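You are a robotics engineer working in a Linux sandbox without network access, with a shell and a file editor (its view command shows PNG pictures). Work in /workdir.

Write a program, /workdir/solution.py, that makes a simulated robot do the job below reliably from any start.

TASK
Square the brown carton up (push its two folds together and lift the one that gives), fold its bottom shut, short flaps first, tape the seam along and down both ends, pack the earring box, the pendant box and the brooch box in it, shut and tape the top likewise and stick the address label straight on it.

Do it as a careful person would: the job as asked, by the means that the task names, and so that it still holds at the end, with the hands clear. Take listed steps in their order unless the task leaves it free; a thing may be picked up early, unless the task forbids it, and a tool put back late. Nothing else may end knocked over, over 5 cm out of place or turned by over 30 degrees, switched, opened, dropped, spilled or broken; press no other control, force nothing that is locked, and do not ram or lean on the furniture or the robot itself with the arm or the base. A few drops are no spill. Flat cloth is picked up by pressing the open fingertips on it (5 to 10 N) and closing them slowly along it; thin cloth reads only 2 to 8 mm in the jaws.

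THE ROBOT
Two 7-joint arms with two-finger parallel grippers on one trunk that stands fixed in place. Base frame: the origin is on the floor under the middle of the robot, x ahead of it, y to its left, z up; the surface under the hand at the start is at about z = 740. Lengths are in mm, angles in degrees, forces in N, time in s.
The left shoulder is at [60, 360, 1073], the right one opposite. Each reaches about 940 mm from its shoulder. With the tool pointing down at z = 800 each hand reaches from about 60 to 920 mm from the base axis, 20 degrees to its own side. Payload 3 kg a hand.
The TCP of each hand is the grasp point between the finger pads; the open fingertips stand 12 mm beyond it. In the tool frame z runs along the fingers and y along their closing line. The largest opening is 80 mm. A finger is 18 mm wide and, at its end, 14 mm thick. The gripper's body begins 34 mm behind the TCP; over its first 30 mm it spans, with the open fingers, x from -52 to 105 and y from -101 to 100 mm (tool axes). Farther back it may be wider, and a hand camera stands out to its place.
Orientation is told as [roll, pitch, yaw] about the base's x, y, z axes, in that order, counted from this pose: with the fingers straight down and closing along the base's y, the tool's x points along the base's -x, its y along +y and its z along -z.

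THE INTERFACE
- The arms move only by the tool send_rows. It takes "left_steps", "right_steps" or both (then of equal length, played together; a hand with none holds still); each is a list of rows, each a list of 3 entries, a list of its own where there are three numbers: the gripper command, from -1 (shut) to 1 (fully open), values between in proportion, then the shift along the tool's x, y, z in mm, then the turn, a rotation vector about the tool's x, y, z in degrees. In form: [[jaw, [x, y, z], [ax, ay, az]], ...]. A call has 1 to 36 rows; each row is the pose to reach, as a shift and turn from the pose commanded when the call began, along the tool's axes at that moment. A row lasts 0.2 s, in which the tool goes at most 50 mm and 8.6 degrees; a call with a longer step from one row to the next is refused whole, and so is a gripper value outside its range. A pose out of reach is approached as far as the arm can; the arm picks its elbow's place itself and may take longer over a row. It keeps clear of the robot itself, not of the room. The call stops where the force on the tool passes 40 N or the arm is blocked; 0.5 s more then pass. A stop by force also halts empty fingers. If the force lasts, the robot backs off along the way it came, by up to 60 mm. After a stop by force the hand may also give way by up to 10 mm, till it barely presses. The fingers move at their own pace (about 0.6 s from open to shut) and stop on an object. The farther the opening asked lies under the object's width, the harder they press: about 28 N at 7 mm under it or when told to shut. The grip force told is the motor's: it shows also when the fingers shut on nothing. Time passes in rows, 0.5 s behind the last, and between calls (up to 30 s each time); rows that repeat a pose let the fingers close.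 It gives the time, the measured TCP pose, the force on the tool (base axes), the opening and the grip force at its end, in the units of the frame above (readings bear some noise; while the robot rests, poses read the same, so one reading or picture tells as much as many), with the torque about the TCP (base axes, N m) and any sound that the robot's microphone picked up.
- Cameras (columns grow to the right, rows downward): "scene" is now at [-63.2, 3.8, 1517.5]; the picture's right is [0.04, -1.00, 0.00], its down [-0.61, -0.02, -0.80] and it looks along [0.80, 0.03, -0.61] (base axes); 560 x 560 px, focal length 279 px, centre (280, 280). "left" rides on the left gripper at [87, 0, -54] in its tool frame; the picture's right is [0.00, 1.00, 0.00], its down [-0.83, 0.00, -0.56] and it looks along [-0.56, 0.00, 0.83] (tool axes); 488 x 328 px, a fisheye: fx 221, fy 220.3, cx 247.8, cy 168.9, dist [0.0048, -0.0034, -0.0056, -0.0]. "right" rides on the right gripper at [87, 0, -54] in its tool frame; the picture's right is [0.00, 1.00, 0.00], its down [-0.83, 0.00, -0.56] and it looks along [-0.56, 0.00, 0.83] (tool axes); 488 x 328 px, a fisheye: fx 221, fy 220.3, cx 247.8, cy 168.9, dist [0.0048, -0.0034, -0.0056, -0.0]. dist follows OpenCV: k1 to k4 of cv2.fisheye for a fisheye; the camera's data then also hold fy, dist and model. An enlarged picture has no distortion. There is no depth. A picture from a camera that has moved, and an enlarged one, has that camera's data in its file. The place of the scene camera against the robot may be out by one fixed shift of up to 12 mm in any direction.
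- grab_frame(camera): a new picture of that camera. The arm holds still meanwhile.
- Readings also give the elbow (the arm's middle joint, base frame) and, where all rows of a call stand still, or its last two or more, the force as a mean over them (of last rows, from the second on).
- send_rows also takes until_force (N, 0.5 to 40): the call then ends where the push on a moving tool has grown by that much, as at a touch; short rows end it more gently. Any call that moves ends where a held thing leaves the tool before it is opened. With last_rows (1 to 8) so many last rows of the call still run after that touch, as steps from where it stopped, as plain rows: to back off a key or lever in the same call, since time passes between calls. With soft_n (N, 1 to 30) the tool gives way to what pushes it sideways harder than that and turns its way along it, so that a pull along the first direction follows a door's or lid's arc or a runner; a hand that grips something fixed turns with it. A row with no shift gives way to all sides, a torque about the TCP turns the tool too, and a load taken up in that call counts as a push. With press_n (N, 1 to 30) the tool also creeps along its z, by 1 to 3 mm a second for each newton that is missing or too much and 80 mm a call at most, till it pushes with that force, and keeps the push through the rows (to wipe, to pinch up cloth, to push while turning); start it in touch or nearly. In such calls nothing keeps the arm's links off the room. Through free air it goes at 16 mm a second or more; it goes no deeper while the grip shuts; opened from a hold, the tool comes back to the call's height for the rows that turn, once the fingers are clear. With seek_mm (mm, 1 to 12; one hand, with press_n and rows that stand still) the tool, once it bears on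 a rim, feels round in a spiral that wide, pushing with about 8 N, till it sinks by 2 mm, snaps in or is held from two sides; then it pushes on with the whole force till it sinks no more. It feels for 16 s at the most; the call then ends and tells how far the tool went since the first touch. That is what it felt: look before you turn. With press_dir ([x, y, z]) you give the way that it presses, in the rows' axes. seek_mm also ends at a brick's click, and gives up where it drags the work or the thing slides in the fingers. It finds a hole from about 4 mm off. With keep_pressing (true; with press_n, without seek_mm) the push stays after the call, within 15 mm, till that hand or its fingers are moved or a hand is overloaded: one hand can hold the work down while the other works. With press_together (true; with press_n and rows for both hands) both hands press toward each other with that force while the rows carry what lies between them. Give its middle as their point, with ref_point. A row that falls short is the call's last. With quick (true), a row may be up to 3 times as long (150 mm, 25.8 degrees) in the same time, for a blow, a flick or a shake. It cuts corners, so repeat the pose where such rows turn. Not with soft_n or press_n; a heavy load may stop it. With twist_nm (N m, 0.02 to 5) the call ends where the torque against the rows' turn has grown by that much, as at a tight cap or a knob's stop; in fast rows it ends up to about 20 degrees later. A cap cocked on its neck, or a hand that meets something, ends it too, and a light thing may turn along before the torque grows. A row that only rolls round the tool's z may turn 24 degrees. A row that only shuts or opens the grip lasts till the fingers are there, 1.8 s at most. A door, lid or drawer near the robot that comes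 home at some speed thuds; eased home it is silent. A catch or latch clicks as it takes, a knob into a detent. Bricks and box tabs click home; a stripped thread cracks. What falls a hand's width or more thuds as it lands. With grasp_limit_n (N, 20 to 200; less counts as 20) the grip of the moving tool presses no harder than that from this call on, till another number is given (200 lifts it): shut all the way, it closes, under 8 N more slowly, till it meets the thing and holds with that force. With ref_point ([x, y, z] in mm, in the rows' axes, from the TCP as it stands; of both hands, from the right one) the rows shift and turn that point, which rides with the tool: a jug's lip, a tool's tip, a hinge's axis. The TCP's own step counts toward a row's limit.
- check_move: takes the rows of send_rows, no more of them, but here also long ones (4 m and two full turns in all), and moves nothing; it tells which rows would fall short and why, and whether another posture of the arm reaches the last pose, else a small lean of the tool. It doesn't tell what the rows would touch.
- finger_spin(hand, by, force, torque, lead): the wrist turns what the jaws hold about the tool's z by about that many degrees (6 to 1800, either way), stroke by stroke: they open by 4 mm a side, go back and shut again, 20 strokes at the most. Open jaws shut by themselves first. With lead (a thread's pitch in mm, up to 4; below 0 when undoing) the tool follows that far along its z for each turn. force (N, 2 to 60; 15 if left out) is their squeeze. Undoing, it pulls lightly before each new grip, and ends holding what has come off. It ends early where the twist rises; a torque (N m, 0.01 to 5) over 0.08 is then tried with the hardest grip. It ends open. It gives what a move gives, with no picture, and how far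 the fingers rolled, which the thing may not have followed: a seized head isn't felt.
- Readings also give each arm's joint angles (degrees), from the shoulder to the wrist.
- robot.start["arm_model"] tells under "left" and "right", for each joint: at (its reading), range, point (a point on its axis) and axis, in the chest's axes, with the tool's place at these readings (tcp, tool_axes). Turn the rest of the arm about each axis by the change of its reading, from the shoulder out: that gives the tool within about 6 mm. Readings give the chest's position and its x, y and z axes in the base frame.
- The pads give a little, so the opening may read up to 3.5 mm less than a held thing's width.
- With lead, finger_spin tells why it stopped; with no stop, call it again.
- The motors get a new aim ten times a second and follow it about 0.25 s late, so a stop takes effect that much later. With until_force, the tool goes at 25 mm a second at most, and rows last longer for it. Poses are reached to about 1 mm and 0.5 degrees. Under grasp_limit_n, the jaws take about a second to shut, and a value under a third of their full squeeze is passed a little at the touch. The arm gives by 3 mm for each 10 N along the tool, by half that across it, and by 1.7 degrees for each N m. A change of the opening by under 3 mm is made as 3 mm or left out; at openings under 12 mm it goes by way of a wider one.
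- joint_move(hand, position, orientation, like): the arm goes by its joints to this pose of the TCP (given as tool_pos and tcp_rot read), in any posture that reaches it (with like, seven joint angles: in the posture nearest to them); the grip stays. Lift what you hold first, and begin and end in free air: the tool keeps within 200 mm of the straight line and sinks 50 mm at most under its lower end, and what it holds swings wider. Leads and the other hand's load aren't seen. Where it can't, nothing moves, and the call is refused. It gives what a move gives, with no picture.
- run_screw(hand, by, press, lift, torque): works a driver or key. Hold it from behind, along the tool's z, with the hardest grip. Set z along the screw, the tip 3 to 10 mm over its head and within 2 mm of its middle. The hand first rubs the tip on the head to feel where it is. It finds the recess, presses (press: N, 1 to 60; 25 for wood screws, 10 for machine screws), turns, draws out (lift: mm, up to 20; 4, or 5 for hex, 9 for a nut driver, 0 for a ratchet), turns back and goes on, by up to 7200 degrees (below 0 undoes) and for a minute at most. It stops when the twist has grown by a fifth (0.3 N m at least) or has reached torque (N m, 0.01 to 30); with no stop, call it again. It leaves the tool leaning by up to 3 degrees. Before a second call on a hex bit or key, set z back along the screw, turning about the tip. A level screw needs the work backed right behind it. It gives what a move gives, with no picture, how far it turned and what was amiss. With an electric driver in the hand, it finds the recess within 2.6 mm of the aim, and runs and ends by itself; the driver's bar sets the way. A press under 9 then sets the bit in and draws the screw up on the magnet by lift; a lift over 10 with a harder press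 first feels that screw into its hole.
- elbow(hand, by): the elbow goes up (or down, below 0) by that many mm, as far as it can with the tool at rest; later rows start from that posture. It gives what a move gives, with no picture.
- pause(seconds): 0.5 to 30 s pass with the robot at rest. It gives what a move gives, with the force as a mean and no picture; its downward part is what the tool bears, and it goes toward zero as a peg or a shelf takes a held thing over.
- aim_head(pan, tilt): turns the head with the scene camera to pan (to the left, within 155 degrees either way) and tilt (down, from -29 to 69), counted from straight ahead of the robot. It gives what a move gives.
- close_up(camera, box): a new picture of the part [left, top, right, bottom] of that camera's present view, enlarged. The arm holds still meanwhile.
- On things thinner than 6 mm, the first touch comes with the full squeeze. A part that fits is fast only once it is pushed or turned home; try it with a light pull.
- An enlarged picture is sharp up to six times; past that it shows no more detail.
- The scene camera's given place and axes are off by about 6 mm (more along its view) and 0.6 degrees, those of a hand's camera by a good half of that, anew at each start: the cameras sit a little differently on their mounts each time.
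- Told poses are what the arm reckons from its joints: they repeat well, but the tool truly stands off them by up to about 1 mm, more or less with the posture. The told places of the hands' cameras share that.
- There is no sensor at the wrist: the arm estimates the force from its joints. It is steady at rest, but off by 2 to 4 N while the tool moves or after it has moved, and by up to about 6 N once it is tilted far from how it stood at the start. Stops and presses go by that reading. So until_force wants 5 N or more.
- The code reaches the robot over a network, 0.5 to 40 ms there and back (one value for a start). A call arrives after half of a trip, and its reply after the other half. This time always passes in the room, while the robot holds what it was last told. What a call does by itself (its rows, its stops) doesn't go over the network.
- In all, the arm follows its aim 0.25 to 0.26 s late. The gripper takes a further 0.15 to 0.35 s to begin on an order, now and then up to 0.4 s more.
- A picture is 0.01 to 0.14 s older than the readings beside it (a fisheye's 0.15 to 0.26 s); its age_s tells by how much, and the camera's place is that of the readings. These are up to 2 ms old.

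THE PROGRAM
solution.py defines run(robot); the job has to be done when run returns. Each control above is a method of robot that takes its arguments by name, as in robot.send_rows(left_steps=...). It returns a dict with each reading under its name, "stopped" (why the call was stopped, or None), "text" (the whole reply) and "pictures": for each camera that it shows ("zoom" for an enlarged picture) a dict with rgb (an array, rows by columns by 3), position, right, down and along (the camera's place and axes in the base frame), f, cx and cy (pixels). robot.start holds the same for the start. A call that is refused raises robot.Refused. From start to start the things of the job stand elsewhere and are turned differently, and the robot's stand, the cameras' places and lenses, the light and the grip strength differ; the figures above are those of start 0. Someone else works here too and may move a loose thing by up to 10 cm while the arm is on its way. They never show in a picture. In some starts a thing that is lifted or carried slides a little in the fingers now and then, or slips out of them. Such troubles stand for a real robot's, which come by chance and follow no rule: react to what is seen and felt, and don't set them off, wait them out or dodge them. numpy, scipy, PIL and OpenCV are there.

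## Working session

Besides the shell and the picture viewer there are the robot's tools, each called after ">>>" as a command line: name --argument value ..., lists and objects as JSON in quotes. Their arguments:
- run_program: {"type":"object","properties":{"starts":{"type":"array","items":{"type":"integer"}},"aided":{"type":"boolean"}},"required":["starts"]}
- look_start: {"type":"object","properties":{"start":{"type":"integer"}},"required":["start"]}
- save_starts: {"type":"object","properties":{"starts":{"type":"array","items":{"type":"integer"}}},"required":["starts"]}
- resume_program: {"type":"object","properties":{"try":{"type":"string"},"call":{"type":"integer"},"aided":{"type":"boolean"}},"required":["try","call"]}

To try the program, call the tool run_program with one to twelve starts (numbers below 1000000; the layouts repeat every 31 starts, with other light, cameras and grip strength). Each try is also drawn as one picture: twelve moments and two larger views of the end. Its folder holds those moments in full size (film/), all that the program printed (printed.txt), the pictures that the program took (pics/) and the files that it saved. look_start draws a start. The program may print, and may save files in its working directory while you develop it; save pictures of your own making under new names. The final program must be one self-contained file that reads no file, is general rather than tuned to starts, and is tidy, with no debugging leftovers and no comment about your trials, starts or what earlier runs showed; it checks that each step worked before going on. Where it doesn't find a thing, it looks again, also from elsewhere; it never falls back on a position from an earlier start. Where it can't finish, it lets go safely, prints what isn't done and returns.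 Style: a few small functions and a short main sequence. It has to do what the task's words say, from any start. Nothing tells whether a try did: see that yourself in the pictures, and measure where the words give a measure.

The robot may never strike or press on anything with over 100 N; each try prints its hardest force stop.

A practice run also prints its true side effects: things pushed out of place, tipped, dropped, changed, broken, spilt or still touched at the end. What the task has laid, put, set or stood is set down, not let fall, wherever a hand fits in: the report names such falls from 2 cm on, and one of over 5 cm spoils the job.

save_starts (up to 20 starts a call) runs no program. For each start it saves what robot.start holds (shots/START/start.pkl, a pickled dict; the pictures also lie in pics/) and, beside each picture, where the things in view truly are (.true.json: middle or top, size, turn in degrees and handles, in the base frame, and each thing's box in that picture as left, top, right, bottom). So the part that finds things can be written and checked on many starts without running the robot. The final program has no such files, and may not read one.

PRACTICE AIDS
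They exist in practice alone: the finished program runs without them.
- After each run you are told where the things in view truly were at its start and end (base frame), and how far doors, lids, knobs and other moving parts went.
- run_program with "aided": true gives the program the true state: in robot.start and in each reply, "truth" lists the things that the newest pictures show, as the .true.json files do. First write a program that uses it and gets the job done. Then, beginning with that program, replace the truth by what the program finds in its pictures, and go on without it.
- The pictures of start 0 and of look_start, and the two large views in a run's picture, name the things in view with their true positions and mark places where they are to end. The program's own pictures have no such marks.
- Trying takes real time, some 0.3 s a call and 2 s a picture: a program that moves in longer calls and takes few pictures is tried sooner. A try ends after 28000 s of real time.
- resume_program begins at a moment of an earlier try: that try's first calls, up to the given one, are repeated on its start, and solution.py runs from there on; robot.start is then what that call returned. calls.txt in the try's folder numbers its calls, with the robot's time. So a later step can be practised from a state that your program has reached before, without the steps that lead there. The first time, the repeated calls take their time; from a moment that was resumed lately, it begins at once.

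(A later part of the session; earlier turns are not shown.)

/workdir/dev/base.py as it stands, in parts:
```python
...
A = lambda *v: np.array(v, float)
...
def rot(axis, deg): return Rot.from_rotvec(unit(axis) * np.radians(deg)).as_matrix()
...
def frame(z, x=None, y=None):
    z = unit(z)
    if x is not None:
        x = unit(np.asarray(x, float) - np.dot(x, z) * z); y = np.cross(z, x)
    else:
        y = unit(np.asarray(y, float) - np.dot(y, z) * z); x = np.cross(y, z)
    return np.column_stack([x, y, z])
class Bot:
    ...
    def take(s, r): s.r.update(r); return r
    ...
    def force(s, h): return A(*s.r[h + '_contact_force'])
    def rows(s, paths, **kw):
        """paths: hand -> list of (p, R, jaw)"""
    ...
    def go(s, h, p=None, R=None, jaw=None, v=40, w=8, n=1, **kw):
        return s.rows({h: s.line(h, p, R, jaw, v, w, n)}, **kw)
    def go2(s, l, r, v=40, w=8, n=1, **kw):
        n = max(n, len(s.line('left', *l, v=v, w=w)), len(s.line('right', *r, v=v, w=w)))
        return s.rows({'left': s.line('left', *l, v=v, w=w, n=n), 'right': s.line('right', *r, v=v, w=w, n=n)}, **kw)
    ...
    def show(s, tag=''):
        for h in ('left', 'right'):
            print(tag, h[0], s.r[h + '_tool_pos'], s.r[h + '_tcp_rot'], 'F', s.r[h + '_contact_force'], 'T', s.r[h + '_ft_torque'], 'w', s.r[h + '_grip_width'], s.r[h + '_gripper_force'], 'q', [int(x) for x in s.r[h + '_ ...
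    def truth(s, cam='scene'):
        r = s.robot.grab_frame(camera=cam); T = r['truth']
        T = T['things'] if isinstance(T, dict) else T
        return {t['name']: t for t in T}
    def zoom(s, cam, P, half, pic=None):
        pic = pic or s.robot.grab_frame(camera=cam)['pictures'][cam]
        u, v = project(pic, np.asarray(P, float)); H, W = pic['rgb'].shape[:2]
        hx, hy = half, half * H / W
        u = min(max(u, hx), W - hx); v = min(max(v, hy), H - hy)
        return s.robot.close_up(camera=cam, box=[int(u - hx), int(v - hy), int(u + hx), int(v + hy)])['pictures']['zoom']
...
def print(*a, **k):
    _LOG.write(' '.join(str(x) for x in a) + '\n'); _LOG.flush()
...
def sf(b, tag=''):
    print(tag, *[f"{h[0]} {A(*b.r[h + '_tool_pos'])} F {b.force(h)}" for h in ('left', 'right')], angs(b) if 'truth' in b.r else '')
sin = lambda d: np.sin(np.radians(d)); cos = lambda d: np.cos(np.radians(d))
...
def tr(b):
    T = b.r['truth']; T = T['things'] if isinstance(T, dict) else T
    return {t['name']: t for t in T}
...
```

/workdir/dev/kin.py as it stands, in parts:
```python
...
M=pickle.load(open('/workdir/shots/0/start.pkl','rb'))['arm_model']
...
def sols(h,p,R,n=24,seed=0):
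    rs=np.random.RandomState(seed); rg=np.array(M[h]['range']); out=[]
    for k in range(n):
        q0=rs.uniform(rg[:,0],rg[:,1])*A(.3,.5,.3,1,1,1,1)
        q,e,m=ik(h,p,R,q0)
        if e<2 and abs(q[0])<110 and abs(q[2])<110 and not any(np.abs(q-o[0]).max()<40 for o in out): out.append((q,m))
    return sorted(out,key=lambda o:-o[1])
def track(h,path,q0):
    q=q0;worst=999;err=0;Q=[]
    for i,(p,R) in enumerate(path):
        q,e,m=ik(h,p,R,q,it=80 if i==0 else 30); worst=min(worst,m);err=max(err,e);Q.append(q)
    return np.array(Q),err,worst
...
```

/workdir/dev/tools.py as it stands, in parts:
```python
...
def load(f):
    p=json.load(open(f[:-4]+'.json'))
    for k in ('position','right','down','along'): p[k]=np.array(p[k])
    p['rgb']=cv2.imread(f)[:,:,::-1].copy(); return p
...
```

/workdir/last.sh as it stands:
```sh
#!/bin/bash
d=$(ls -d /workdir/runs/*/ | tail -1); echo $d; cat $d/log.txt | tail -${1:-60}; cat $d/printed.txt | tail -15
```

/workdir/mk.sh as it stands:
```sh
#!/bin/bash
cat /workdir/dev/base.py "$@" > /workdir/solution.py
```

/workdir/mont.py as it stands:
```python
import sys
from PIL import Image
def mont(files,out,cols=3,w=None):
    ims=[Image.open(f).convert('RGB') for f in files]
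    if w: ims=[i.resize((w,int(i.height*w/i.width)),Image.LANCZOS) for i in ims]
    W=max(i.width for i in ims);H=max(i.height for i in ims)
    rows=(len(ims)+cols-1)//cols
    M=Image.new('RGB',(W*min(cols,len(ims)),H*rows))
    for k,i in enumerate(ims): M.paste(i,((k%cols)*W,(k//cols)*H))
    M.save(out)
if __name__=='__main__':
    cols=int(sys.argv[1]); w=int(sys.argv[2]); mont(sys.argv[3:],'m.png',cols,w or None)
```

```bash
cd /workdir; python mont.py 3 400 runs/003_start0/pics/00[2-7]_zoom.png; cp m.png m1.png; python mont.py 3 400 runs/004_start0/pics/*zoom.png; python -c "
import pickle
d=pickle.load(open('shots/0/start.pkl','rb'))
print([k for k in d]); print(d['text'][:3000])"
```

```text
['stopped', 'text', 't', 'left_tool_pos', 'left_tcp_rot', 'left_contact_force', 'left_ft_torque', 'left_grip_width', 'left_gripper_force', 'left_joint angles', 'left_elbow', 'right_tool_pos', 'right_tcp_rot', 'right_contact_force', 'right_ft_torque', 'right_grip_width', 'right_gripper_force', 'right_joint angles', 'right_elbow', 'chest position', 'chest axes', 'head pan, tilt', 'pictures', 'arm_model']
t: 0.0
left_tool_pos: [504.7, 227.9, 1013.6]
left_tcp_rot: [0.0, 0.0, 0.0]
left_contact_force: [0.0, 0.0, 0.0]
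left_ft_torque: [0.0, 0.0, 0.0]
left_grip_width: 79.9
left_gripper_force: 0.1
left_joint angles: [10.3, -10.2, 6.2, 139.2, 1.4, 50.9, 15.5]
left_elbow: [83.1, 347.0, 1399.1]
right_tool_pos: [570.3, -337.8, 1070.6]
right_tcp_rot: [0.0, 0.0, 0.0]
right_contact_force: [0.0, 0.0, 0.0]
right_ft_torque: [0.0, 0.0, 0.0]
right_grip_width: 79.9
right_gripper_force: 0.0
right_joint angles: [2.5, -6.1, 0.0, 125.8, 0.0, 60.3, 2.5]
right_elbow: [108.1, -358.1, 1396.0]
chest position: [0.1, -0.2, 1073.0]
chest axes: [[1.0, 0.0, 0.0], [0.0, 1.0, 0.0], [0.0, 0.0, 1.0]]
head pan, tilt: [2.2, 37.3]
```

View /workdir/m1.png

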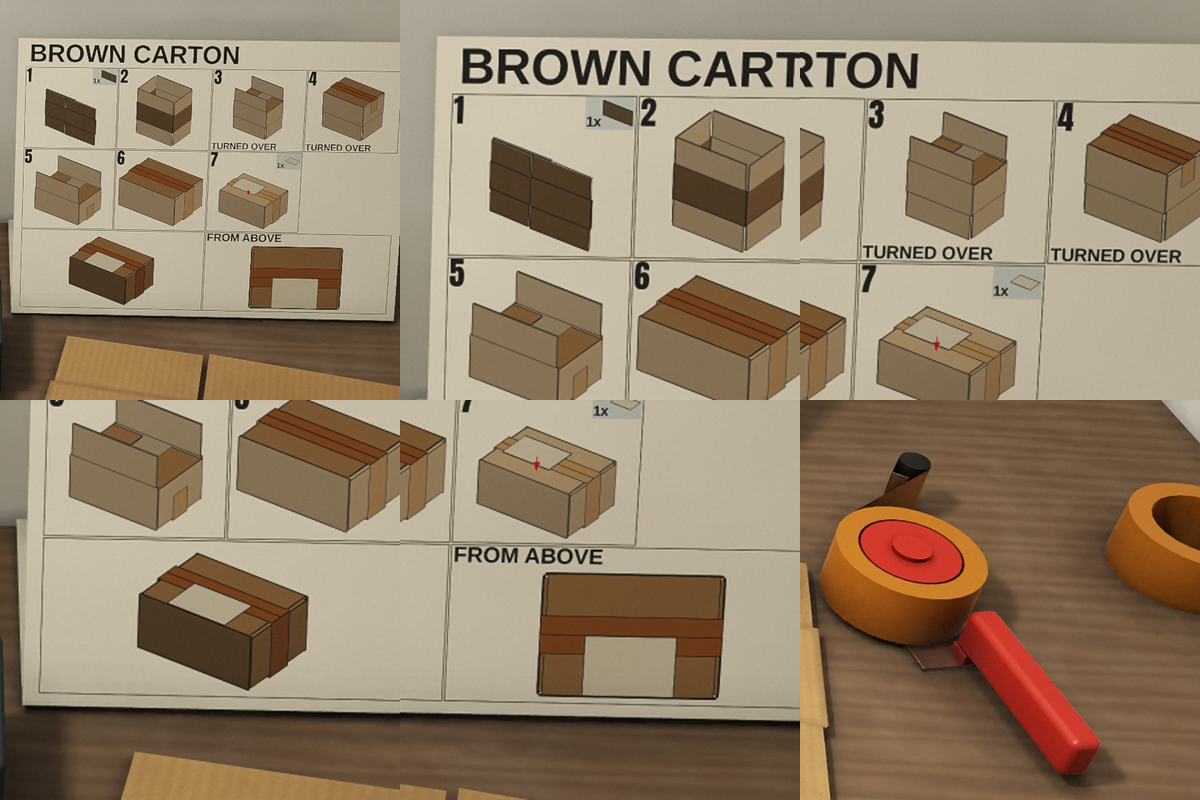

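View /workdir/m.png

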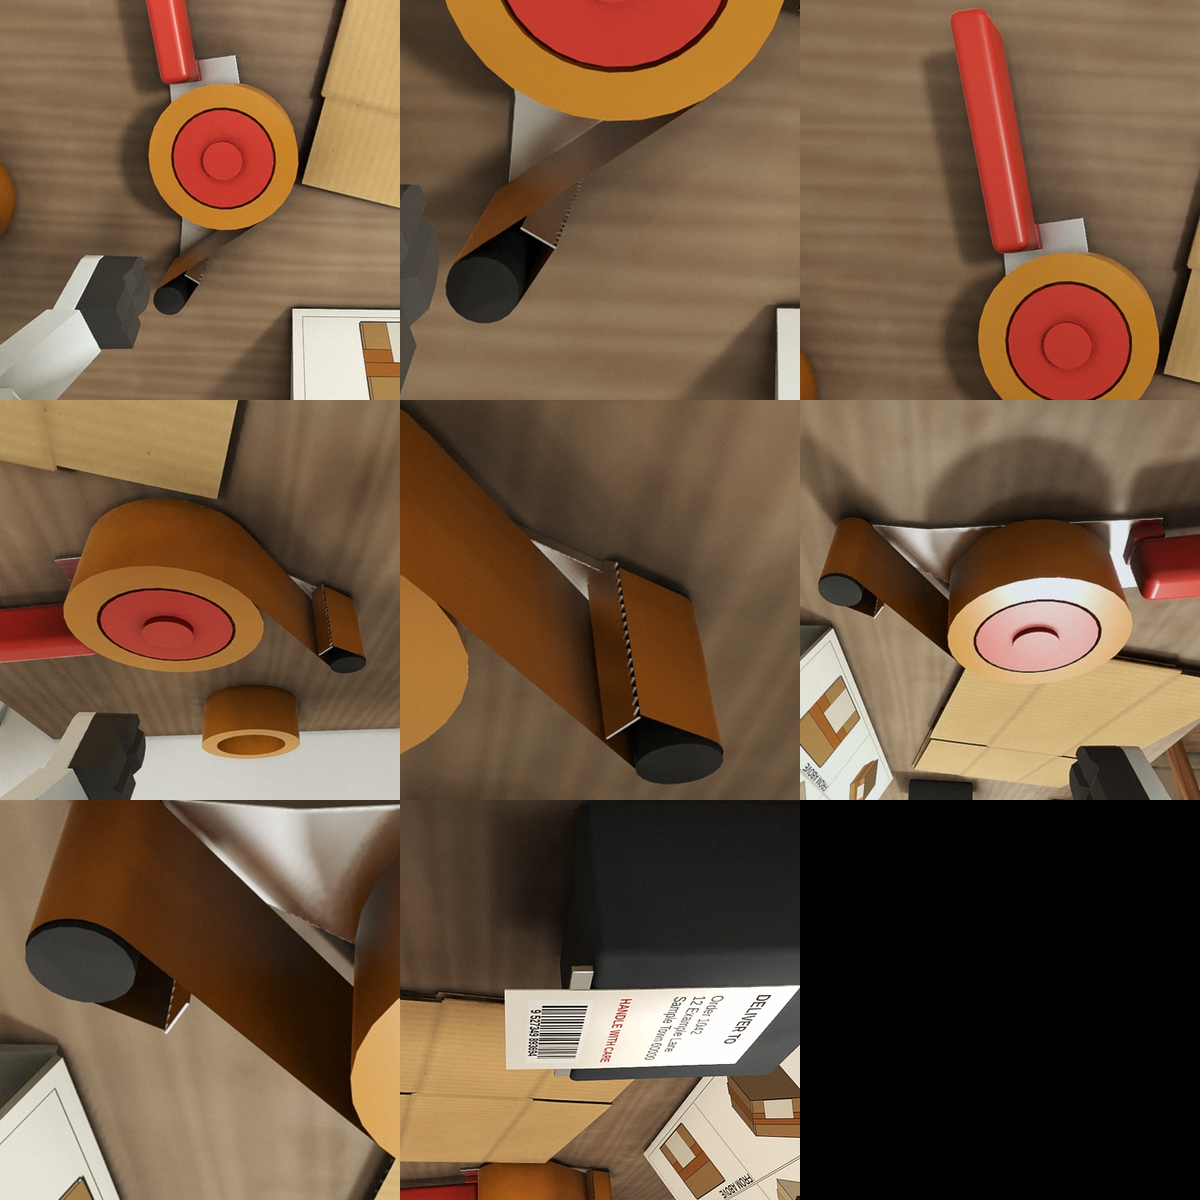

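```bash
cd /workdir; cat > dev/k1.py <<'E'
import sys; sys.path.insert(0,'dev')
from kin import *
print(np.array(M['right']['range']))
def gunpose(roller,T,tilt,gu=-182):
    # T travel dir; tilt>0 handle leads
    u=-Z*cos(tilt)-T*sin(tilt); a=np.cross(Z,T)   # a = u x w
    w=np.cross(a,u)
    R=frame(-a,x=-u); return roller+u*gu+w*36,R
for name,C,yaw in [('y',A(660,-200,0),90),('diag',A(660,-200,0),135),('x',A(660,-200,0),180),('y',A(700,-280,0),90),('120',A(660,-250,0),120)]:
  T=A(cos(yaw),sin(yaw),0)
  for top in (920,845):
    path=[gunpose(C-T*127+Z*(top-40),T,-45),gunpose(C-T*127+Z*top,T,-30),gunpose(C-T*110+Z*(top+12),T,0),gunpose(C+Z*(top+12),T,15),gunpose(C+T*110+Z*(top+12),T,35),gunpose(C+T*127+Z*(top),T,60),gunpose(C+T*127+Z*(top-60),T,80),gunpose(C+T*140+Z*(top-70),T,35)]
    for q,m in sols('right',*path[2]):
        Q,e,wv=track('right',path,q)
        print(name,top,'err %.0f margin %.0f'%(e,wv),Q[0].astype(int),Q[2].astype(int),Q[6].astype(int))
E
python dev/k1.py
```

```text
[[-164.  164.]
 [ -99.   99.]
 [-164.  164.]
 [   6.  174.]
 [-164.  164.]
 [ -33.  179.]
 [-209.  119.]]
diag 920 err 67 margin 0 [-37  51  34  85  93  50  85] [-50  23  51 111 108  46  38] [ -43   58   70  149  158   62 -127]
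diag 920 err 65 margin 0 [-28  47  20  85 101  57  86] [-35  18  34 112 112  52  40] [ -41   53   69  149  159   64 -123]
diag 920 err 45 margin 0 [-45  56  46  85  84  43  85] [-60  32  65 110 103  38  35] [ -43   59   70  149  158   62 -128]
diag 920 err 238 margin 0 [ -24   83   16   29 -100  -33  -67] [ -57   72   71   88 -123  -26 -131] [  -9   18   48  154 -164   74  -92]
diag 920 err 403 margin 0 [-27  99 159  33 107 -33 -34] [-58  93 106  85 135 -24 -48] [ -44   61   70  149  157   61 -130]
diag 845 err 0 margin 1 [-29  56  23  81  99  57  81] [-39  28  38 112 112  52  30] [ -37   69   58  144  147   65 -130]
diag 845 err 0 margin 3 [-41  62  40  81  86  47  81] [-55  38  58 111 105  41  26] [ -38   70   58  143  147   64 -131]
diag 845 err 247 margin 0 [-25  89  18  32 -97 -33 -77] [ -57   80   68   88 -119  -27 -142] [  42   26    0  149 -164   86  -80]
x 920 err 122 margin 3 [-19  84  56  36  28  77 116] [-39  64  65  71  37  67  76] [-95  48  76 163  54  50 -53]
x 845 err 124 margin 3 [-20  90  57  35  25  76 116] [-38  69  62  71  36  67  70] [-81  55  58 156  49  46 -61]
120 920 err 266 margin 0 [-67  59  63  99  92  30  69] [-79  39  82 117 119  26  14] [-108  -18  153  147  164   71  -76]
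120 920 err 243 margin 0 [ 108  -67 -108   99   84   22   69] [ 99 -50 -92 115 118  17   6] [ 39  16   3 147 164  73 -84]
120 920 err 213 margin 0 [-55  45  43 100 105  44  71] [-67  18  63 120 123  42  27] [-42 -99 107 135 164  33  13]
120 920 err 190 margin 0 [-34  36  17 101 115  57  76] [-37   9  29 121 127  50  33] [ -45   81   70  142  162   68 -150]
120 920 err 266 margin 0 [-68  60  65  99  91  28  68] [-80  41  83 116 119  24  13] [-108  -18  153  147  164   71  -76]
120 920 err 79 margin 0 [ 121  -87 -116   65 -128  -33  -87] [ 102  -92  -91  106 -135    0 -137] [ 113   44  -63  140 -154   57  -52]
120 920 err 432 margin 0 [ -77   99   85  106  -32    1 -209] [ -71   59   68  119  -57  -32 -191] [ 119   99  -68  144   23  -33 -166]
120 845 err 57 margin 0 [ 111  -72 -114   96   84   26   64] [102 -57 -99 116 119  20  -2] [ 138  -86 -118  137  152   69 -146]
120 845 err 59 margin 0 [-62  62  54  96  95  36  64] [-73  43  72 118 120  32   7] [ -39   82   60  137  154   72 -143]
120 845 err 93 margin 0 [-41  47  26  97 112  55  69] [-49  21  42 121 127  50  21] [ -39   82   60  137  154   72 -143]
120 845 err 58 margin 0 [-63  64  56  96  93  35  64] [-74  44  73 118 120  31   6] [ -39   82   60  137  154   72 -143]
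```

```bash
cd /workdir; cat > dev/e6.py <<'E'
def gunpose(roller,T,tilt,gu=-182):
    u=-Z*cos(tilt)-T*sin(tilt); a=np.cross(Z,T)
    w=np.cross(a,u)
    R=frame(-a,x=-u); return roller+u*gu+w*36,R
def run(robot):
    b=Bot(robot)
    T=b.truth(); g=T['red tape gun']; print(g)
    u=A(cos(g['yaw']),sin(g['yaw']),0); w=np.cross(Z,u)
    hp=A(*g['handles'][0])+u*53; R=frame(-Z,x=-u)
    b.go('right',hp+Z*150,R,jaw=0.3); b.go('right',hp+Z*30); b.go('right',hp,v=10)
    b.go('right',jaw=-1,n=5); b.show('grip')
    b.take(robot.pause(seconds=1)); b.show('grip')
    b.go('right',hp+Z*30,v=8); b.take(robot.pause(seconds=1)); b.show('lift'); print(b.truth()['red tape gun'])
    b.go('right',hp+Z*200,v=25); b.take(robot.pause(seconds=1)); b.show('lift'); print(b.truth()['red tape gun'])
    b.zoom('scene',hp+Z*200+u*50,60)
    Tn=A(-1,0,0)
    b.go('right',*gunpose(A(740,-290,860),Tn,20)); b.take(robot.pause(seconds=1)); b.show('up'); print(b.truth()['red tape gun'])
    b.zoom('scene',A(700,-290,900),80)
    robot.grab_frame(camera='right')
E
./mk.sh dev/e6.py
```

```text
(no output)
```

>>> run_program --starts '[0]' --aided true

```text
start 0: the program ran to its end; ended at 20 s after 20 calls; force stops 0; side effects: tape gun is still touched; picture: runs/016_start0/film.png
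truly, at the start (base frame, mm): brown carton middle [729.0, -187.0, 742.0], turned -104.0 degrees; earring box middle [606.0, 71.0, 755.0], turned -10.0 degrees; brown carton inside top [686.0, -177.0, 818.0], turned -104.0 degrees; pendant box middle [721.0, 157.0, 754.0], turned -142.0 degrees; brooch box middle [675.0, 249.0, 756.0], turned 178.0 degrees; address label middle [804.0, 21.0, 815.0], turned -90.0 degrees; brown carton back bottom flap middle [607.0, -311.0, 751.0], turned to 0.0 degrees (shut 90.0, open 0.0); brown carton right bottom flap middle [602.0, -346.0, 744.0], turned to -0.0 degrees (shut 90.0, open 0.0); brown carton back wall middle [693.0, -333.0, 751.0], turned to 178.0 degrees (shut 90.0, open 0.0); brown carton front bottom flap middle [643.0, -166.0, 742.0], turned to 0.0 degrees (shut 90.0, open 0.0); brown carton back top flap middle [779.0, -354.0, 751.0], turned to 0.0 degrees (shut 90.0, open 0.0); brown carton left bottom flap middle [655.0, -133.0, 748.0], turned to 0.0 degrees (shut 90.0, open 0.0); red tape gun middle [725.0, -541.0, 769.0], turned 8.0 degrees; brown carton left wall middle [738.0, -153.0, 748.0], turned to 2.0 degrees (shut 90.0, open 0.0); brown carton left top flap middle [820.0, -174.0, 748.0], turned to 0.0 degrees (shut 90.0, open 0.0)
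truly, at the end (base frame, mm): brown carton middle [729.0, -187.0, 742.0], turned -104.0 degrees; earring box middle [606.0, 71.0, 755.0], turned -10.0 degrees; brown carton inside top [686.0, -177.0, 818.0], turned -104.0 degrees; pendant box middle [721.0, 157.0, 754.0], turned -142.0 degrees; brooch box middle [675.0, 249.0, 756.0], turned 178.0 degrees; address label middle [804.0, 21.0, 815.0], turned -90.0 degrees; red tape gun middle [742.0, -290.0, 1010.0], turned 0.0 degrees; brown carton back wall middle [693.0, -333.0, 751.0], turned to 178.0 degrees (shut 90.0, open 0.0); brown carton back top flap middle [779.0, -354.0, 751.0], turned to 0.0 degrees (shut 90.0, open 0.0); brown carton back bottom flap middle [607.0, -311.0, 751.0], turned to 0.0 degrees (shut 90.0, open 0.0); brown carton right bottom flap middle [602.0, -346.0, 744.0], turned to -0.0 degrees (shut 90.0, open 0.0); brown carton left wall middle [738.0, -153.0, 748.0], turned to 2.0 degrees (shut 90.0, open 0.0); brown carton front top flap middle [815.0, -209.0, 742.0], turned to 0.0 degrees (shut 90.0, open 0.0); brown carton front bottom flap middle [643.0, -166.0, 742.0], turned to 0.0 degrees (shut 90.0, open 0.0); brown carton left top flap middle [820.0, -174.0, 748.0], turned to 0.0 degrees (shut 90.0, open 0.0); brown carton left bottom flap middle [655.0, -133.0, 748.0], turned to 0.0 degrees (shut 90.0, open 0.0)
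truly, parts that move: brown carton back bottom flap turns from 90 (shut) to 0 (open) degrees: 0 at the start, 0 to 0 on the way, 0 at the end; brown carton right bottom flap turns from 90 (shut) to 0 (open) degrees: -0 at the start, -0 to -0 on the way, -0 at the end; brown carton back wall turns from 90 (shut) to 0 (open) degrees: 178 at the start, 178 to 178 on the way, 178 at the end; brown carton front bottom flap turns from 90 (shut) to 0 (open) degrees: 0 at the start, 0 to 0 on the way, 0 at the end; brown carton back top flap turns from 90 (shut) to 0 (open) degrees: 0 at the start, 0 to 0 on the way, 0 at the end; brown carton left bottom flap turns from 90 (shut) to 0 (open) degrees: 0 at the start, 0 to 0 on the way, 0 at the end; brown carton left wall turns from 90 (shut) to 0 (open) degrees: 2 at the start, 2 to 2 on the way, 2 at the end; brown carton left top flap turns from 90 (shut) to 0 (open) degrees: 0 at the start, 0 to 0 on the way, 0 at the end
```

```bash
cd /workdir; ./last.sh; d=$(ls -d runs/*/ | tail -1); python mont.py 3 400 $d/pics/*zoom.png $(ls $d/pics/*right.png | tail -1); tail -3 $d/calls.txt
```

```text
/workdir/runs/016_start0/
{'name': 'red tape gun', 'centre': [725.0, -541.0, 769.0], 'size': [307.0, 125.0, 58.0], 'yaw': 8.0, 'tilt': 0, 'foot_top_z': [740.0, 798.0], 'handles': [[635.0, -571.0, 769.0]]}
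grip l [504.7, 227.9, 1013.6] [0.0, 0.0, 0.0] F [-0.1, 0.6, -2.1] T [0.13, -0.01, 0.24] w 79.9 0.1 q [10, -10, 6, 139, 1, 50, 15]
grip r [687.3, -563.7, 769.1] [0.0, -0.1, 8.0] F [0.1, -0.7, 0.3] T [-0.12, -0.24, -0.03] w 22.0 28.0 q [-13, 44, -5, 99, 6, 35, -30]
grip l [504.7, 227.9, 1013.6] [0.0, 0.0, 0.0] F [0.4, 0.4, -2.2] T [0.15, 0.04, 0.24] w 79.9 0.1 q [10, -10, 6, 139, 1, 50, 15]
grip r [687.3, -563.7, 769.1] [0.0, 0.0, 8.0] F [-1.5, 0.0, 2.9] T [0.32, 0.26, 0.04] w 22.0 28.0 q [-13, 44, -5, 99, 6, 35, -29]
lift l [504.8, 227.8, 1013.6] [0.0, 0.0, 0.0] F [-0.2, 0.2, -2.0] T [0.17, -0.03, 0.21] w 79.9 0.0 q [10, -10, 6, 139, 1, 50, 15]
lift r [687.0, -563.2, 798.6] [-0.1, 0.3, 8.0] F [0.6, -0.8, -4.4] T [-0.01, 0.34, -0.08] w 22.0 28.6 q [-12, 41, -5, 100, 5, 38, -29]
{'name': 'red tape gun', 'centre': [725.0, -540.0, 798.0], 'size': [307.0, 125.0, 58.0], 'yaw': 8.0, 'tilt': 0, 'foot_top_z': [769.0, 828.0], 'handles': [[635.0, -571.0, 799.0]]}
lift l [504.8, 227.8, 1013.6] [0.0, 0.0, 0.0] F [-0.9, -0.6, -1.0] T [0.22, -0.04, 0.04] w 79.9 0.0 q [10, -10, 6, 139, 1, 50, 15]
lift r [686.8, -564.1, 969.0] [0.1, 0.0, 8.1] F [0.2, -0.3, -4.0] T [-0.08, 0.27, 0.0] w 22.0 27.7 q [-12, 25, -6, 99, 3, 55, -28]
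{'name': 'red tape gun', 'centre': [725.0, -541.0, 969.0], 'size': [307.0, 125.0, 58.0], 'yaw': 8.0, 'tilt': 0, 'foot_top_z': [939.0, 998.0], 'handles': [[635.0, -571.0, 969.0]]}
up l [504.8, 227.9, 1013.5] [0.0, 0.0, 0.0] F [-0.8, 0.5, 0.7] T [0.15, -0.1, 0.26] w 79.9 0.2 q [10, -10, 6, 139, 1, 50, 15]
up r [711.9, -290.0, 1043.1] [89.7, 69.9, -0.4] F [1.0, -1.1, -5.4] T [0.07, 0.13, 0.18] w 22.0 28.3 q [-22, 36, 11, 94, 76, 95, 30]
{'name': 'red tape gun', 'centre': [742.0, -290.0, 1010.0], 'size': [307.0, 125.0, 58.0], 'yaw': 0.0, 'tilt': 90, 'foot_top_z': [845.0, 1176.0], 'handles': [[694.0, -290.0, 1092.0]]}
18 19.5 s grab_frame
19 19.5 s close_up
20 19.6 s grab_frame
```

View /workdir/m.png

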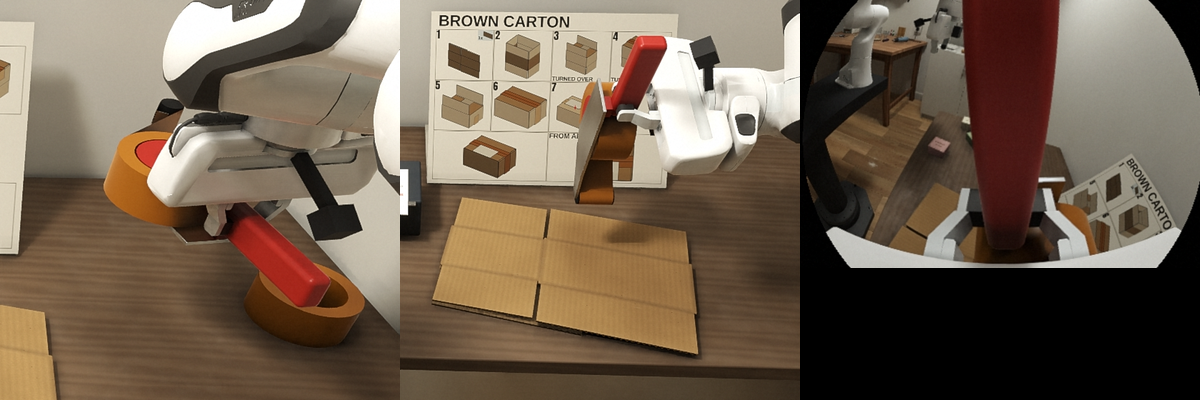

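```bash
cd /workdir; cat > dev/e7.py <<'E'
def gunpose(roller,T,tilt,gu=-182):
    u=-Z*cos(tilt)-T*sin(tilt); a=np.cross(Z,T)
    w=np.cross(a,u)
    R=frame(-a,x=-u); return roller+u*gu+w*36,R
def rep(b,tag):
    T=tr(b); g=T.get('red tape gun',{})
    print(tag,A(*b.r['right_tool_pos']),b.r['right_tcp_rot'],'F',b.force('right'),'T',b.r['right_ft_torque'],'w',b.r['right_grip_width'],'| L',b.force('left'),g.get('handles'),g.get('foot_top_z'),[l for l in b.r['text'].split('\n') if 'ound' in l or 'heard' in l],[n for n in T if 'tape' in n and 'gun' not in n])
def run(robot):
    b=Bot(robot); b.truth()
    Tn=A(-1,0,0); RL=frame(-Z+A(0,-.5,0),x=A(0,1,0))
    b.go('left',A(725,-150,850),RL,jaw=1); b.go('left',A(725,-150,780)); b.go('left',A(725,-150,758),v=5)
    b.go('right',*gunpose(A(790,-290,775),Tn,20),v=15); rep(b,'above')
    for z in (766,763,760,757):
        b.go('right',*gunpose(A(790,-290,z),Tn,20),n=2); rep(b,z)
    b.zoom('left',A(760,-290,770),70)
    for x in (785,780,770,750,720,690,660):
        b.go('right',*gunpose(A(x,-290,758),Tn,20),v=5); rep(b,x)
    b.zoom('left',A(720,-290,770),90); b.zoom('scene',A(720,-290,770),45); b.truth()
    print(b.r['text'])
    for t in (0,-10,-20,-30,-35):
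        b.go('right',*gunpose(A(660,-290,760),Tn,t),w=4); rep(b,t)
    b.zoom('left',A(690,-290,770),70)
    for z in (765,770,780,790,810,830):
        b.go('right',*gunpose(A(660,-290,z),Tn,-35),v=4); rep(b,z)
        if z in (780,830): b.zoom('left',A(690,-290,770),90); b.truth()
    b.zoom('scene',A(720,-290,770),45)
E
./mk.sh dev/e7.py
```

```text
(no output)
```

>>> resume_program --try "runs/016_start0" --call 17 --aided true

```text
start 0: the program ran to its end; ended at 54 s after 44 calls; force stops 0; side effects: carton left is still touched; carton left bottom is still touched; tape gun is still touched; picture: runs/017_start0/film.png
truly, at the start (base frame, mm): brown carton middle [729.0, -187.0, 742.0], turned -104.0 degrees; earring box middle [606.0, 71.0, 755.0], turned -10.0 degrees; brown carton inside top [686.0, -177.0, 818.0], turned -104.0 degrees; pendant box middle [721.0, 157.0, 754.0], turned -142.0 degrees; brooch box middle [675.0, 249.0, 756.0], turned 178.0 degrees; address label middle [804.0, 21.0, 815.0], turned -90.0 degrees; brown carton back bottom flap middle [607.0, -311.0, 751.0], turned to 0.0 degrees (shut 90.0, open 0.0); brown carton right bottom flap middle [602.0, -346.0, 744.0], turned to -0.0 degrees (shut 90.0, open 0.0); brown carton back wall middle [693.0, -333.0, 751.0], turned to 178.0 degrees (shut 90.0, open 0.0); brown carton front bottom flap middle [643.0, -166.0, 742.0], turned to 0.0 degrees (shut 90.0, open 0.0); brown carton back top flap middle [779.0, -354.0, 751.0], turned to 0.0 degrees (shut 90.0, open 0.0); brown carton left bottom flap middle [655.0, -133.0, 748.0], turned to 0.0 degrees (shut 90.0, open 0.0); red tape gun middle [725.0, -541.0, 769.0], turned 8.0 degrees; brown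 carton left wall middle [738.0, -153.0, 748.0], turned to 2.0 degrees (shut 90.0, open 0.0); brown carton left top flap middle [820.0, -174.0, 748.0], turned to 0.0 degrees (shut 90.0, open 0.0)
truly, at the end (base frame, mm): brown carton middle [729.0, -188.0, 742.0], turned -104.0 degrees; earring box middle [606.0, 71.0, 755.0], turned -10.0 degrees; brown carton inside top [686.0, -177.0, 818.0], turned -104.0 degrees; pendant box middle [721.0, 157.0, 754.0], turned -142.0 degrees; address label middle [804.0, 21.0, 815.0], turned -90.0 degrees; brown carton left wall middle [738.0, -154.0, 748.0], turned to 2.0 degrees (shut 90.0, open 0.0); red tape gun middle [784.0, -289.0, 915.0], turned 180.0 degrees; brown carton left bottom flap middle [655.0, -133.0, 748.0], turned to 0.3 degrees (shut 90.0, open 0.0); brown carton front bottom flap middle [643.0, -166.0, 742.0], turned to 0.0 degrees (shut 90.0, open 0.0); brown carton left top flap middle [820.0, -174.0, 748.0], turned to 0.0 degrees (shut 90.0, open 0.0); brown carton front top flap middle [815.0, -209.0, 742.0], turned to 0.1 degrees (shut 90.0, open 0.0); brown carton back wall middle [693.0, -333.0, 751.0], turned to 178.0 degrees (shut 90.0, open 0.0); brown carton back bottom flap middle [607.0, -312.0, 751.0], turned to 0.0 degrees (shut 90.0, open 0.0); label feeder middle [830.0, 21.0, 777.0], turned -90.0 degrees; brown carton back top flap middle [779.0, -355.0, 751.0], turned to 0.4 degrees (shut 90.0, open 0.0); brown carton right bottom flap middle [602.0, -347.0, 744.0], turned to 0.0 degrees (shut 90.0, open 0.0)
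truly, parts that move: brown carton back bottom flap turns from 90 (shut) to 0 (open) degrees: 0 at the start, 0 to 0 on the way, 0 at the end; brown carton right bottom flap turns from 90 (shut) to 0 (open) degrees: -0 at the start, -0 to -0 on the way, 0 at the end; brown carton back wall turns from 90 (shut) to 0 (open) degrees: 178 at the start, 178 to 178 on the way, 178 at the end; brown carton front bottom flap turns from 90 (shut) to 0 (open) degrees: 0 at the start, 0 to 0.1 on the way, 0 at the end; brown carton back top flap turns from 90 (shut) to 0 (open) degrees: 0 at the start, 0 to 0.6 on the way, 0.4 at the end; brown carton left bottom flap turns from 90 (shut) to 0 (open) degrees: 0 at the start, 0 to 0.3 on the way, 0.3 at the end; brown carton left wall turns from 90 (shut) to 0 (open) degrees: 2 at the start, 2 to 2 on the way, 2 at the end; brown carton left top flap turns from 90 (shut) to 0 (open) degrees: 0 at the start, 0 to 0 on the way, 0 at the end
```

```bash
cd /workdir; ./last.sh 80; d=$(ls -d runs/*/ | tail -1); python mont.py 4 300 $d/pics/*zoom.png
```

```text
/workdir/runs/017_start0/
above [ 761.1 -289.3  958.7] [91.1, 70.1, 1.1] F [ 0.8 -1.2 -6. ] T [0.32, -0.01, 0.1] w 22.0 | L [-0.2  0.9  9.1] [[743.0, -290.0, 1008.0]] [760.0, 1091.0] [] []
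766 [ 760.6 -289.3  949.2] [91.1, 70.2, 1.1] F [ 1.5 -2.1 -5.2] T [0.03, 0.24, 0.25] w 22.0 | L [-0.6  1.   8.9] [[743.0, -290.0, 998.0]] [750.0, 1082.0] [] []
763 [ 760.7 -289.3  947.4] [90.9, 70.0, 1.0] F [ 1.4 -2.4 -3.6] T [0.17, 0.12, 0.31] w 22.0 | L [0.  0.6 8.5] [[743.0, -290.0, 996.0]] [749.0, 1080.0] [] []
760 [ 761.1 -289.1  947.3] [90.7, 69.7, 0.8] F [ 1.1 -1.8  3.2] T [-0.01, -0.08, 0.18] w 22.0 | L [0.7 0.3 7.8] [[743.0, -289.0, 996.0]] [749.0, 1080.0] [] []
757 [ 761.5 -288.9  946.8] [90.8, 69.5, 0.9] F [-0.9 -2.   9.1] T [-0.08, -0.13, 0.17] w 22.0 | L [1.1 0.2 7.7] [[743.0, -289.0, 996.0]] [748.0, 1080.0] [] []
785 [ 757.  -289.4  946.6] [91.0, 68.8, 1.0] F [ 3.5 -0.7  4.7] T [0.07, -0.36, 0.36] w 22.0 | L [-0.2  0.9  8.5] [[738.0, -290.0, 995.0]] [748.0, 1080.0] [] []
780 [ 752.2 -289.2  946.7] [90.9, 68.9, 0.9] F [ 2.7 -1.1  3.3] T [0.09, -0.3, 0.15] w 22.0 | L [0.2 0.  8.2] [[733.0, -290.0, 995.0]] [748.0, 1080.0] [] []
770 [ 742.5 -289.   946.7] [90.9, 68.8, 0.9] F [ 2.8 -2.2  4.7] T [0.24, -0.57, 0.3] w 22.0 | L [0.1 0.5 7.7] [[723.0, -289.0, 995.0]] [748.0, 1080.0] [] []
750 [ 721.9 -288.8  946.7] [90.8, 68.8, 0.9] F [ 4.3 -0.4  5.1] T [0.25, -0.52, 0.33] w 22.0 | L [0.7 0.6 7.6] [[703.0, -289.0, 995.0]] [749.0, 1080.0] [] []
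720 [ 692.  -289.2  946.3] [90.7, 68.4, 0.8] F [ 2.4 -1.9  6.5] T [0.24, -0.49, 0.38] w 22.0 | L [-0.3  0.7  8.4] [[672.0, -290.0, 995.0]] [749.0, 1080.0] [] []
690 [ 662.4 -288.6  946.4] [90.5, 68.6, 0.5] F [ 5.6 -1.6  6.1] T [0.05, -0.47, 0.4] w 22.0 | L [-0.4  1.7  8.7] [[643.0, -289.0, 995.0]] [749.0, 1080.0] [] []
660 [ 632.4 -289.   946.5] [90.5, 68.5, 0.4] F [ 4.2 -0.5  5.8] T [0.27, -0.44, 0.47] w 22.0 | L [-0.2  0.8  7.9] [[613.0, -289.0, 995.0]] [749.0, 1080.0] [] []
t: 40.5
left_tool_pos: [725.7, -149.8, 764.7]
left_tcp_rot: [-0.3, -26.8, -89.7]
left_contact_force: [-0.2, 0.8, 7.9]
left_ft_torque: [0.24, 0.21, 0.02]
left_grip_width: 79.7
left_gripper_force: 0.0
left_joint angles: [23.8, 81.7, 25.3, 39.7, -1.1, 47.5, -64.1]
left_elbow: [342.1, 197.2, 1045.2]
right_tool_pos: [632.4, -289.0, 946.5]
right_tcp_rot: [90.5, 68.5, 0.4]
right_contact_force: [4.2, -0.5, 5.8]
right_ft_torque: [0.27, -0.44, 0.47]
right_grip_width: 22.0
right_gripper_force: 28.2
right_joint angles: [-22.4, 35.7, 8.9, 109.4, 74.7, 94.7, 13.8]
right_elbow: [296.1, -444.1, 1282.3]
right joints allow a turn about the tool's z of: [100.0, -220.0]
chest position: [-0.2, -0.1, 1073.0]
chest axes: [[1.0, 0.0, 0.0004], [0.0, 1.0, -0.0001], [-0.0004, 0.0001, 1.0]]
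head pan, tilt: [2.2, 37.3]
0 [ 695.6 -289.3  947.2] [149.2, 90.0, 59.4] F [ 0.5 -0.9  7.2] T [-0.09, 0.28, 0.15] w 22.0 | L [-0.3  0.4  8.6] [[695.0, -289.0, 999.0]] [752.0, 1059.0] [] []
-10 [ 726.8 -289.6  937.1] [-90.2, 79.1, -179.9] F [ 2.6 -2.8  4.8] T [-0.16, 0.64, 0.33] w 22.0 | L [-0.8  1.1  8.7] [[737.0, -289.0, 988.0]] [731.0, 1056.0] [] []
-20 [ 755.  -289.2  921.7] [-90.0, 68.9, -179.5] F [ 1.1 -1.6  2.4] T [-0.12, 0.86, 0.37] w 22.1 | L [-1.   1.2  8.9] [[775.0, -289.0, 970.0]] [711.0, 1043.0] [] []
-30 [ 781.3 -289.7  901.6] [-90.1, 59.0, -179.8] F [-0.4 -2.  -0.7] T [0.23, 0.86, 0.16] w 22.1 | L [-0.8  1.   8.4] [[809.0, -290.0, 946.0]] [694.0, 1021.0] [] []
-35 [ 793.  -289.5  889.8] [-89.8, 53.8, -179.9] F [ 0.2 -2.5  0.4] T [0.08, 0.87, 0.27] w 22.1 | L [-0.8  1.3  9. ] [[825.0, -289.0, 932.0]] [687.0, 1007.0] [] []
765 [ 792.8 -289.2  893.7] [-89.8, 55.1, -180.0] F [ 1.8 -2.3 -4.7] T [-0.06, -0.05, 0.1] w 22.1 | L [-1.   1.   8.8] [[824.0, -289.0, 936.0]] [689.0, 1011.0] [] []
770 [ 793.5 -288.7  898.9] [-90.4, 55.2, 179.6] F [ 3.1 -2.4 -6.2] T [0.18, -0.11, 0.4] w 22.0 | L [-2.2  2.4 10.4] [[823.0, -289.0, 942.0]] [694.0, 1017.0] [] []
780 [ 793.  -289.8  908.7] [-90.5, 55.1, 179.5] F [ 1.1 -0.8 -6.6] T [-0.07, -0.04, 0.21] w 22.0 | L [-1.3  1.4  9.1] [[823.0, -290.0, 951.0]] [703.0, 1026.0] [] []
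790 [ 793.4 -289.8  918.6] [-90.5, 55.1, 179.5] F [ 0.5 -1.  -6.8] T [0.31, -0.12, 0.03] w 22.0 | L [-1.3  1.2  8.9] [[824.0, -290.0, 961.0]] [713.0, 1036.0] [] []
810 [ 792.8 -289.5  938.7] [-90.5, 55.1, 179.5] F [ 0.3 -1.5 -6.3] T [0.16, -0.12, 0.19] w 22.0 | L [-1.   1.2  9. ] [[823.0, -290.0, 982.0]] [733.0, 1057.0] [] []
830 [ 792.9 -289.4  958.8] [-90.5, 55.1, 179.5] F [ 3.1 -2.2 -6.8] T [0.27, 0.02, 0.33] w 22.0 | L [-0.9  1.1  9.1] [[823.0, -290.0, 1002.0]] [753.0, 1077.0] [] []
```

View /workdir/m.png

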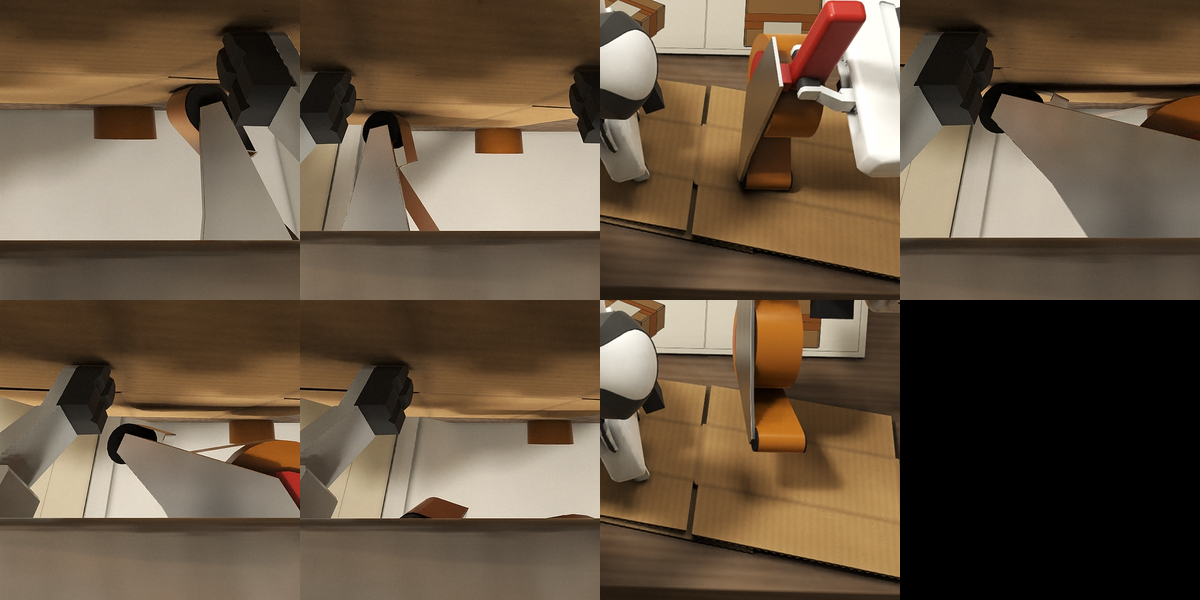

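```bash
cd /workdir; d=$(ls -d runs/*/ | tail -1); ls $d/pics/*zoom.png; python -c "
import cv2,glob,numpy as np
f=sorted(glob.glob('$d/pics/*zoom.png'))
im=[cv2.resize(cv2.imread(f[i])[::-1,::-1],(600,600),interpolation=cv2.INTER_CUBIC) for i in (0,1,3,4)]
cv2.imwrite('m.png',np.vstack([np.hstack(im[:2]),np.hstack(im[2:])]))"
```

```text
runs/017_start0//pics/034_zoom.png
runs/017_start0//pics/044_zoom.png
runs/017_start0//pics/046_zoom.png
runs/017_start0//pics/055_zoom.png
runs/017_start0//pics/060_zoom.png
runs/017_start0//pics/066_zoom.png
runs/017_start0//pics/069_zoom.png
```

View /workdir/m.png

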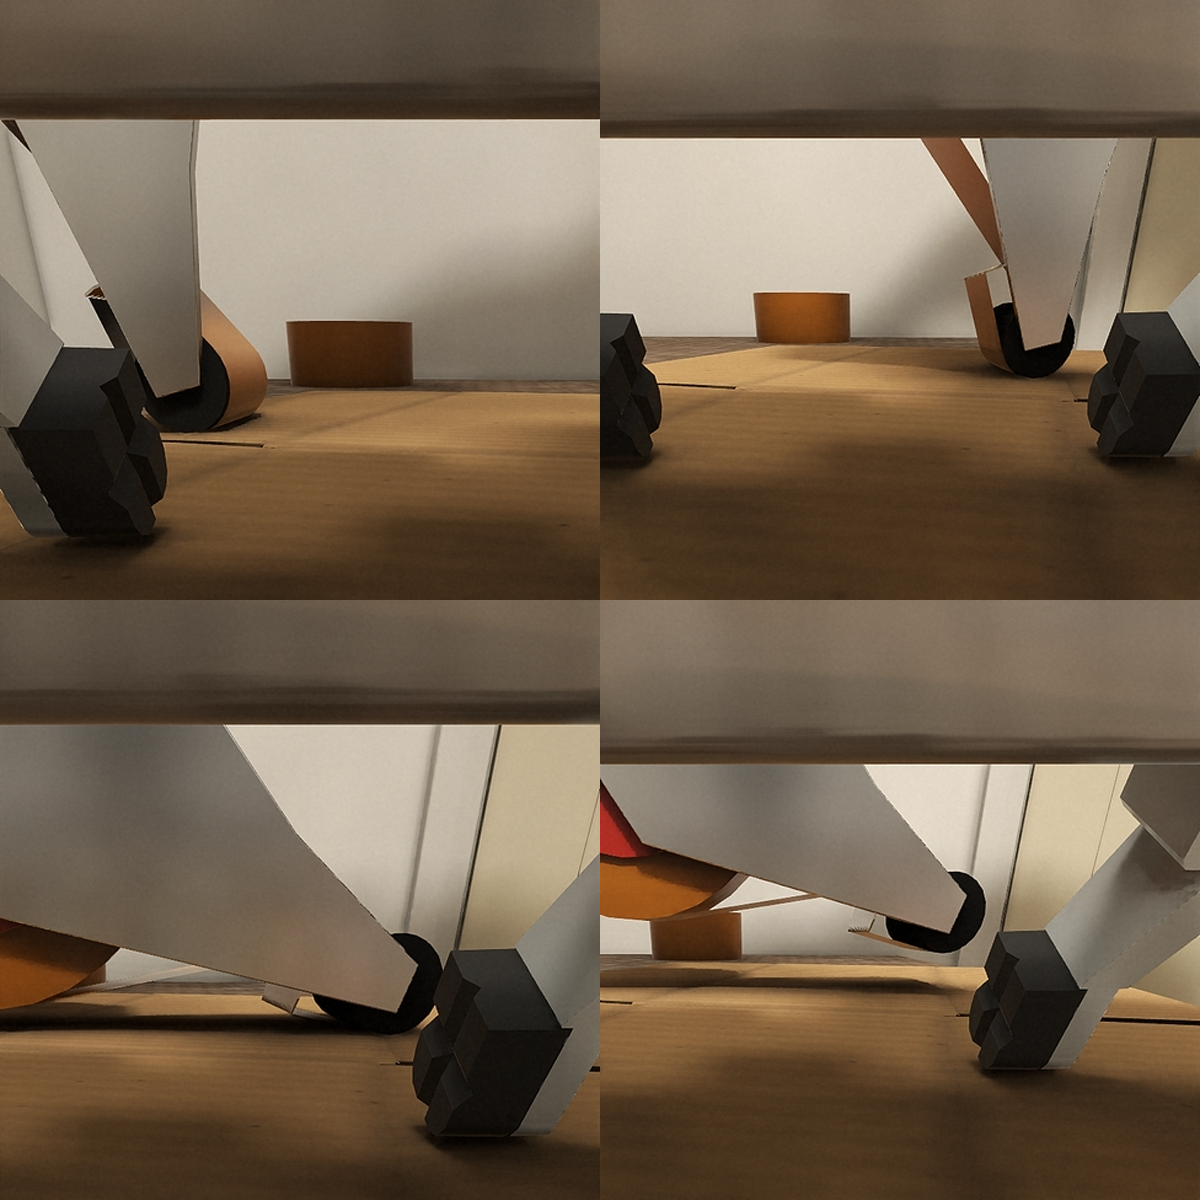

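```bash
cd /workdir; tail -2 runs/015_start21/calls.txt
cat > dev/e8.py <<'E'
def run(robot):
    b=Bot(robot)
    b.truth()
    C=A(642,-163,743.5); X=A(cos(-92),sin(-92),0); Y=np.cross(Z,X)
    w=16; j=w/40-1; e=A(0,w/2+13.5,12)
    RL=frame(X,x=-Y); RR=frame(-X,x=-Y)
    def sq(th,over):
        d=X*cos(th)+Z*sin(th); n=X*sin(th)-Z*cos(th)
        return (C-X*110+d*97-n*3.5+X*over-RL@e,RL,j),(C+X*110+d*143+n*3.5-X*over-RR@e,RR,j)
    l,r=sq(61,-40)
    b.go2((l[0]+Z*80,)+l[1:],(r[0]+Z*80,)+r[1:]); b.go2(l,r,v=25); b.show()
    b.go2(*sq(61,-5),v=15); b.go2(*sq(61,1),v=3); sf(b,61)
    for th in (68,75,82,90): b.go2(*sq(th,2),v=6); sf(b,th)
    b.go2(*sq(90,8),v=3); sf(b,'sq'); b.show()
    b.zoom('scene',C+Z*60,70)
    l,r=sq(90,8); O=C+Z*75
    def held(ang,c):
        Q=rot(X,-ang); return [(c+Q@(p-O),Q@R,jj) for p,R,jj in (l,r)]
    b.go2(*held(0,O+Z*85),v=15); sf(b,'up')
    P=[held(a,O+Z*85) for a in np.linspace(0,90,16)[1:]]
    b.rows({'left':[p[0] for p in P],'right':[p[1] for p in P]}); sf(b,'rolled'); b.show()
    c=O.copy(); c[2]=868
    b.go2(*held(90,c),v=8); sf(b,'down'); b.zoom('scene',c,70); print(b.truth())
    (pl,_,_),(pr,_,_)=held(90,c)
    for k in (5,10,15,20,30,50):
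        b.go2((pl-X*k,),(pr+X*k,),v=4); sf(b,k)
    b.zoom('scene',c,70); print(b.truth())
E
./mk.sh dev/e8.py
```

```text
73 110.3 s send_rows
74 120.8 s pause
```

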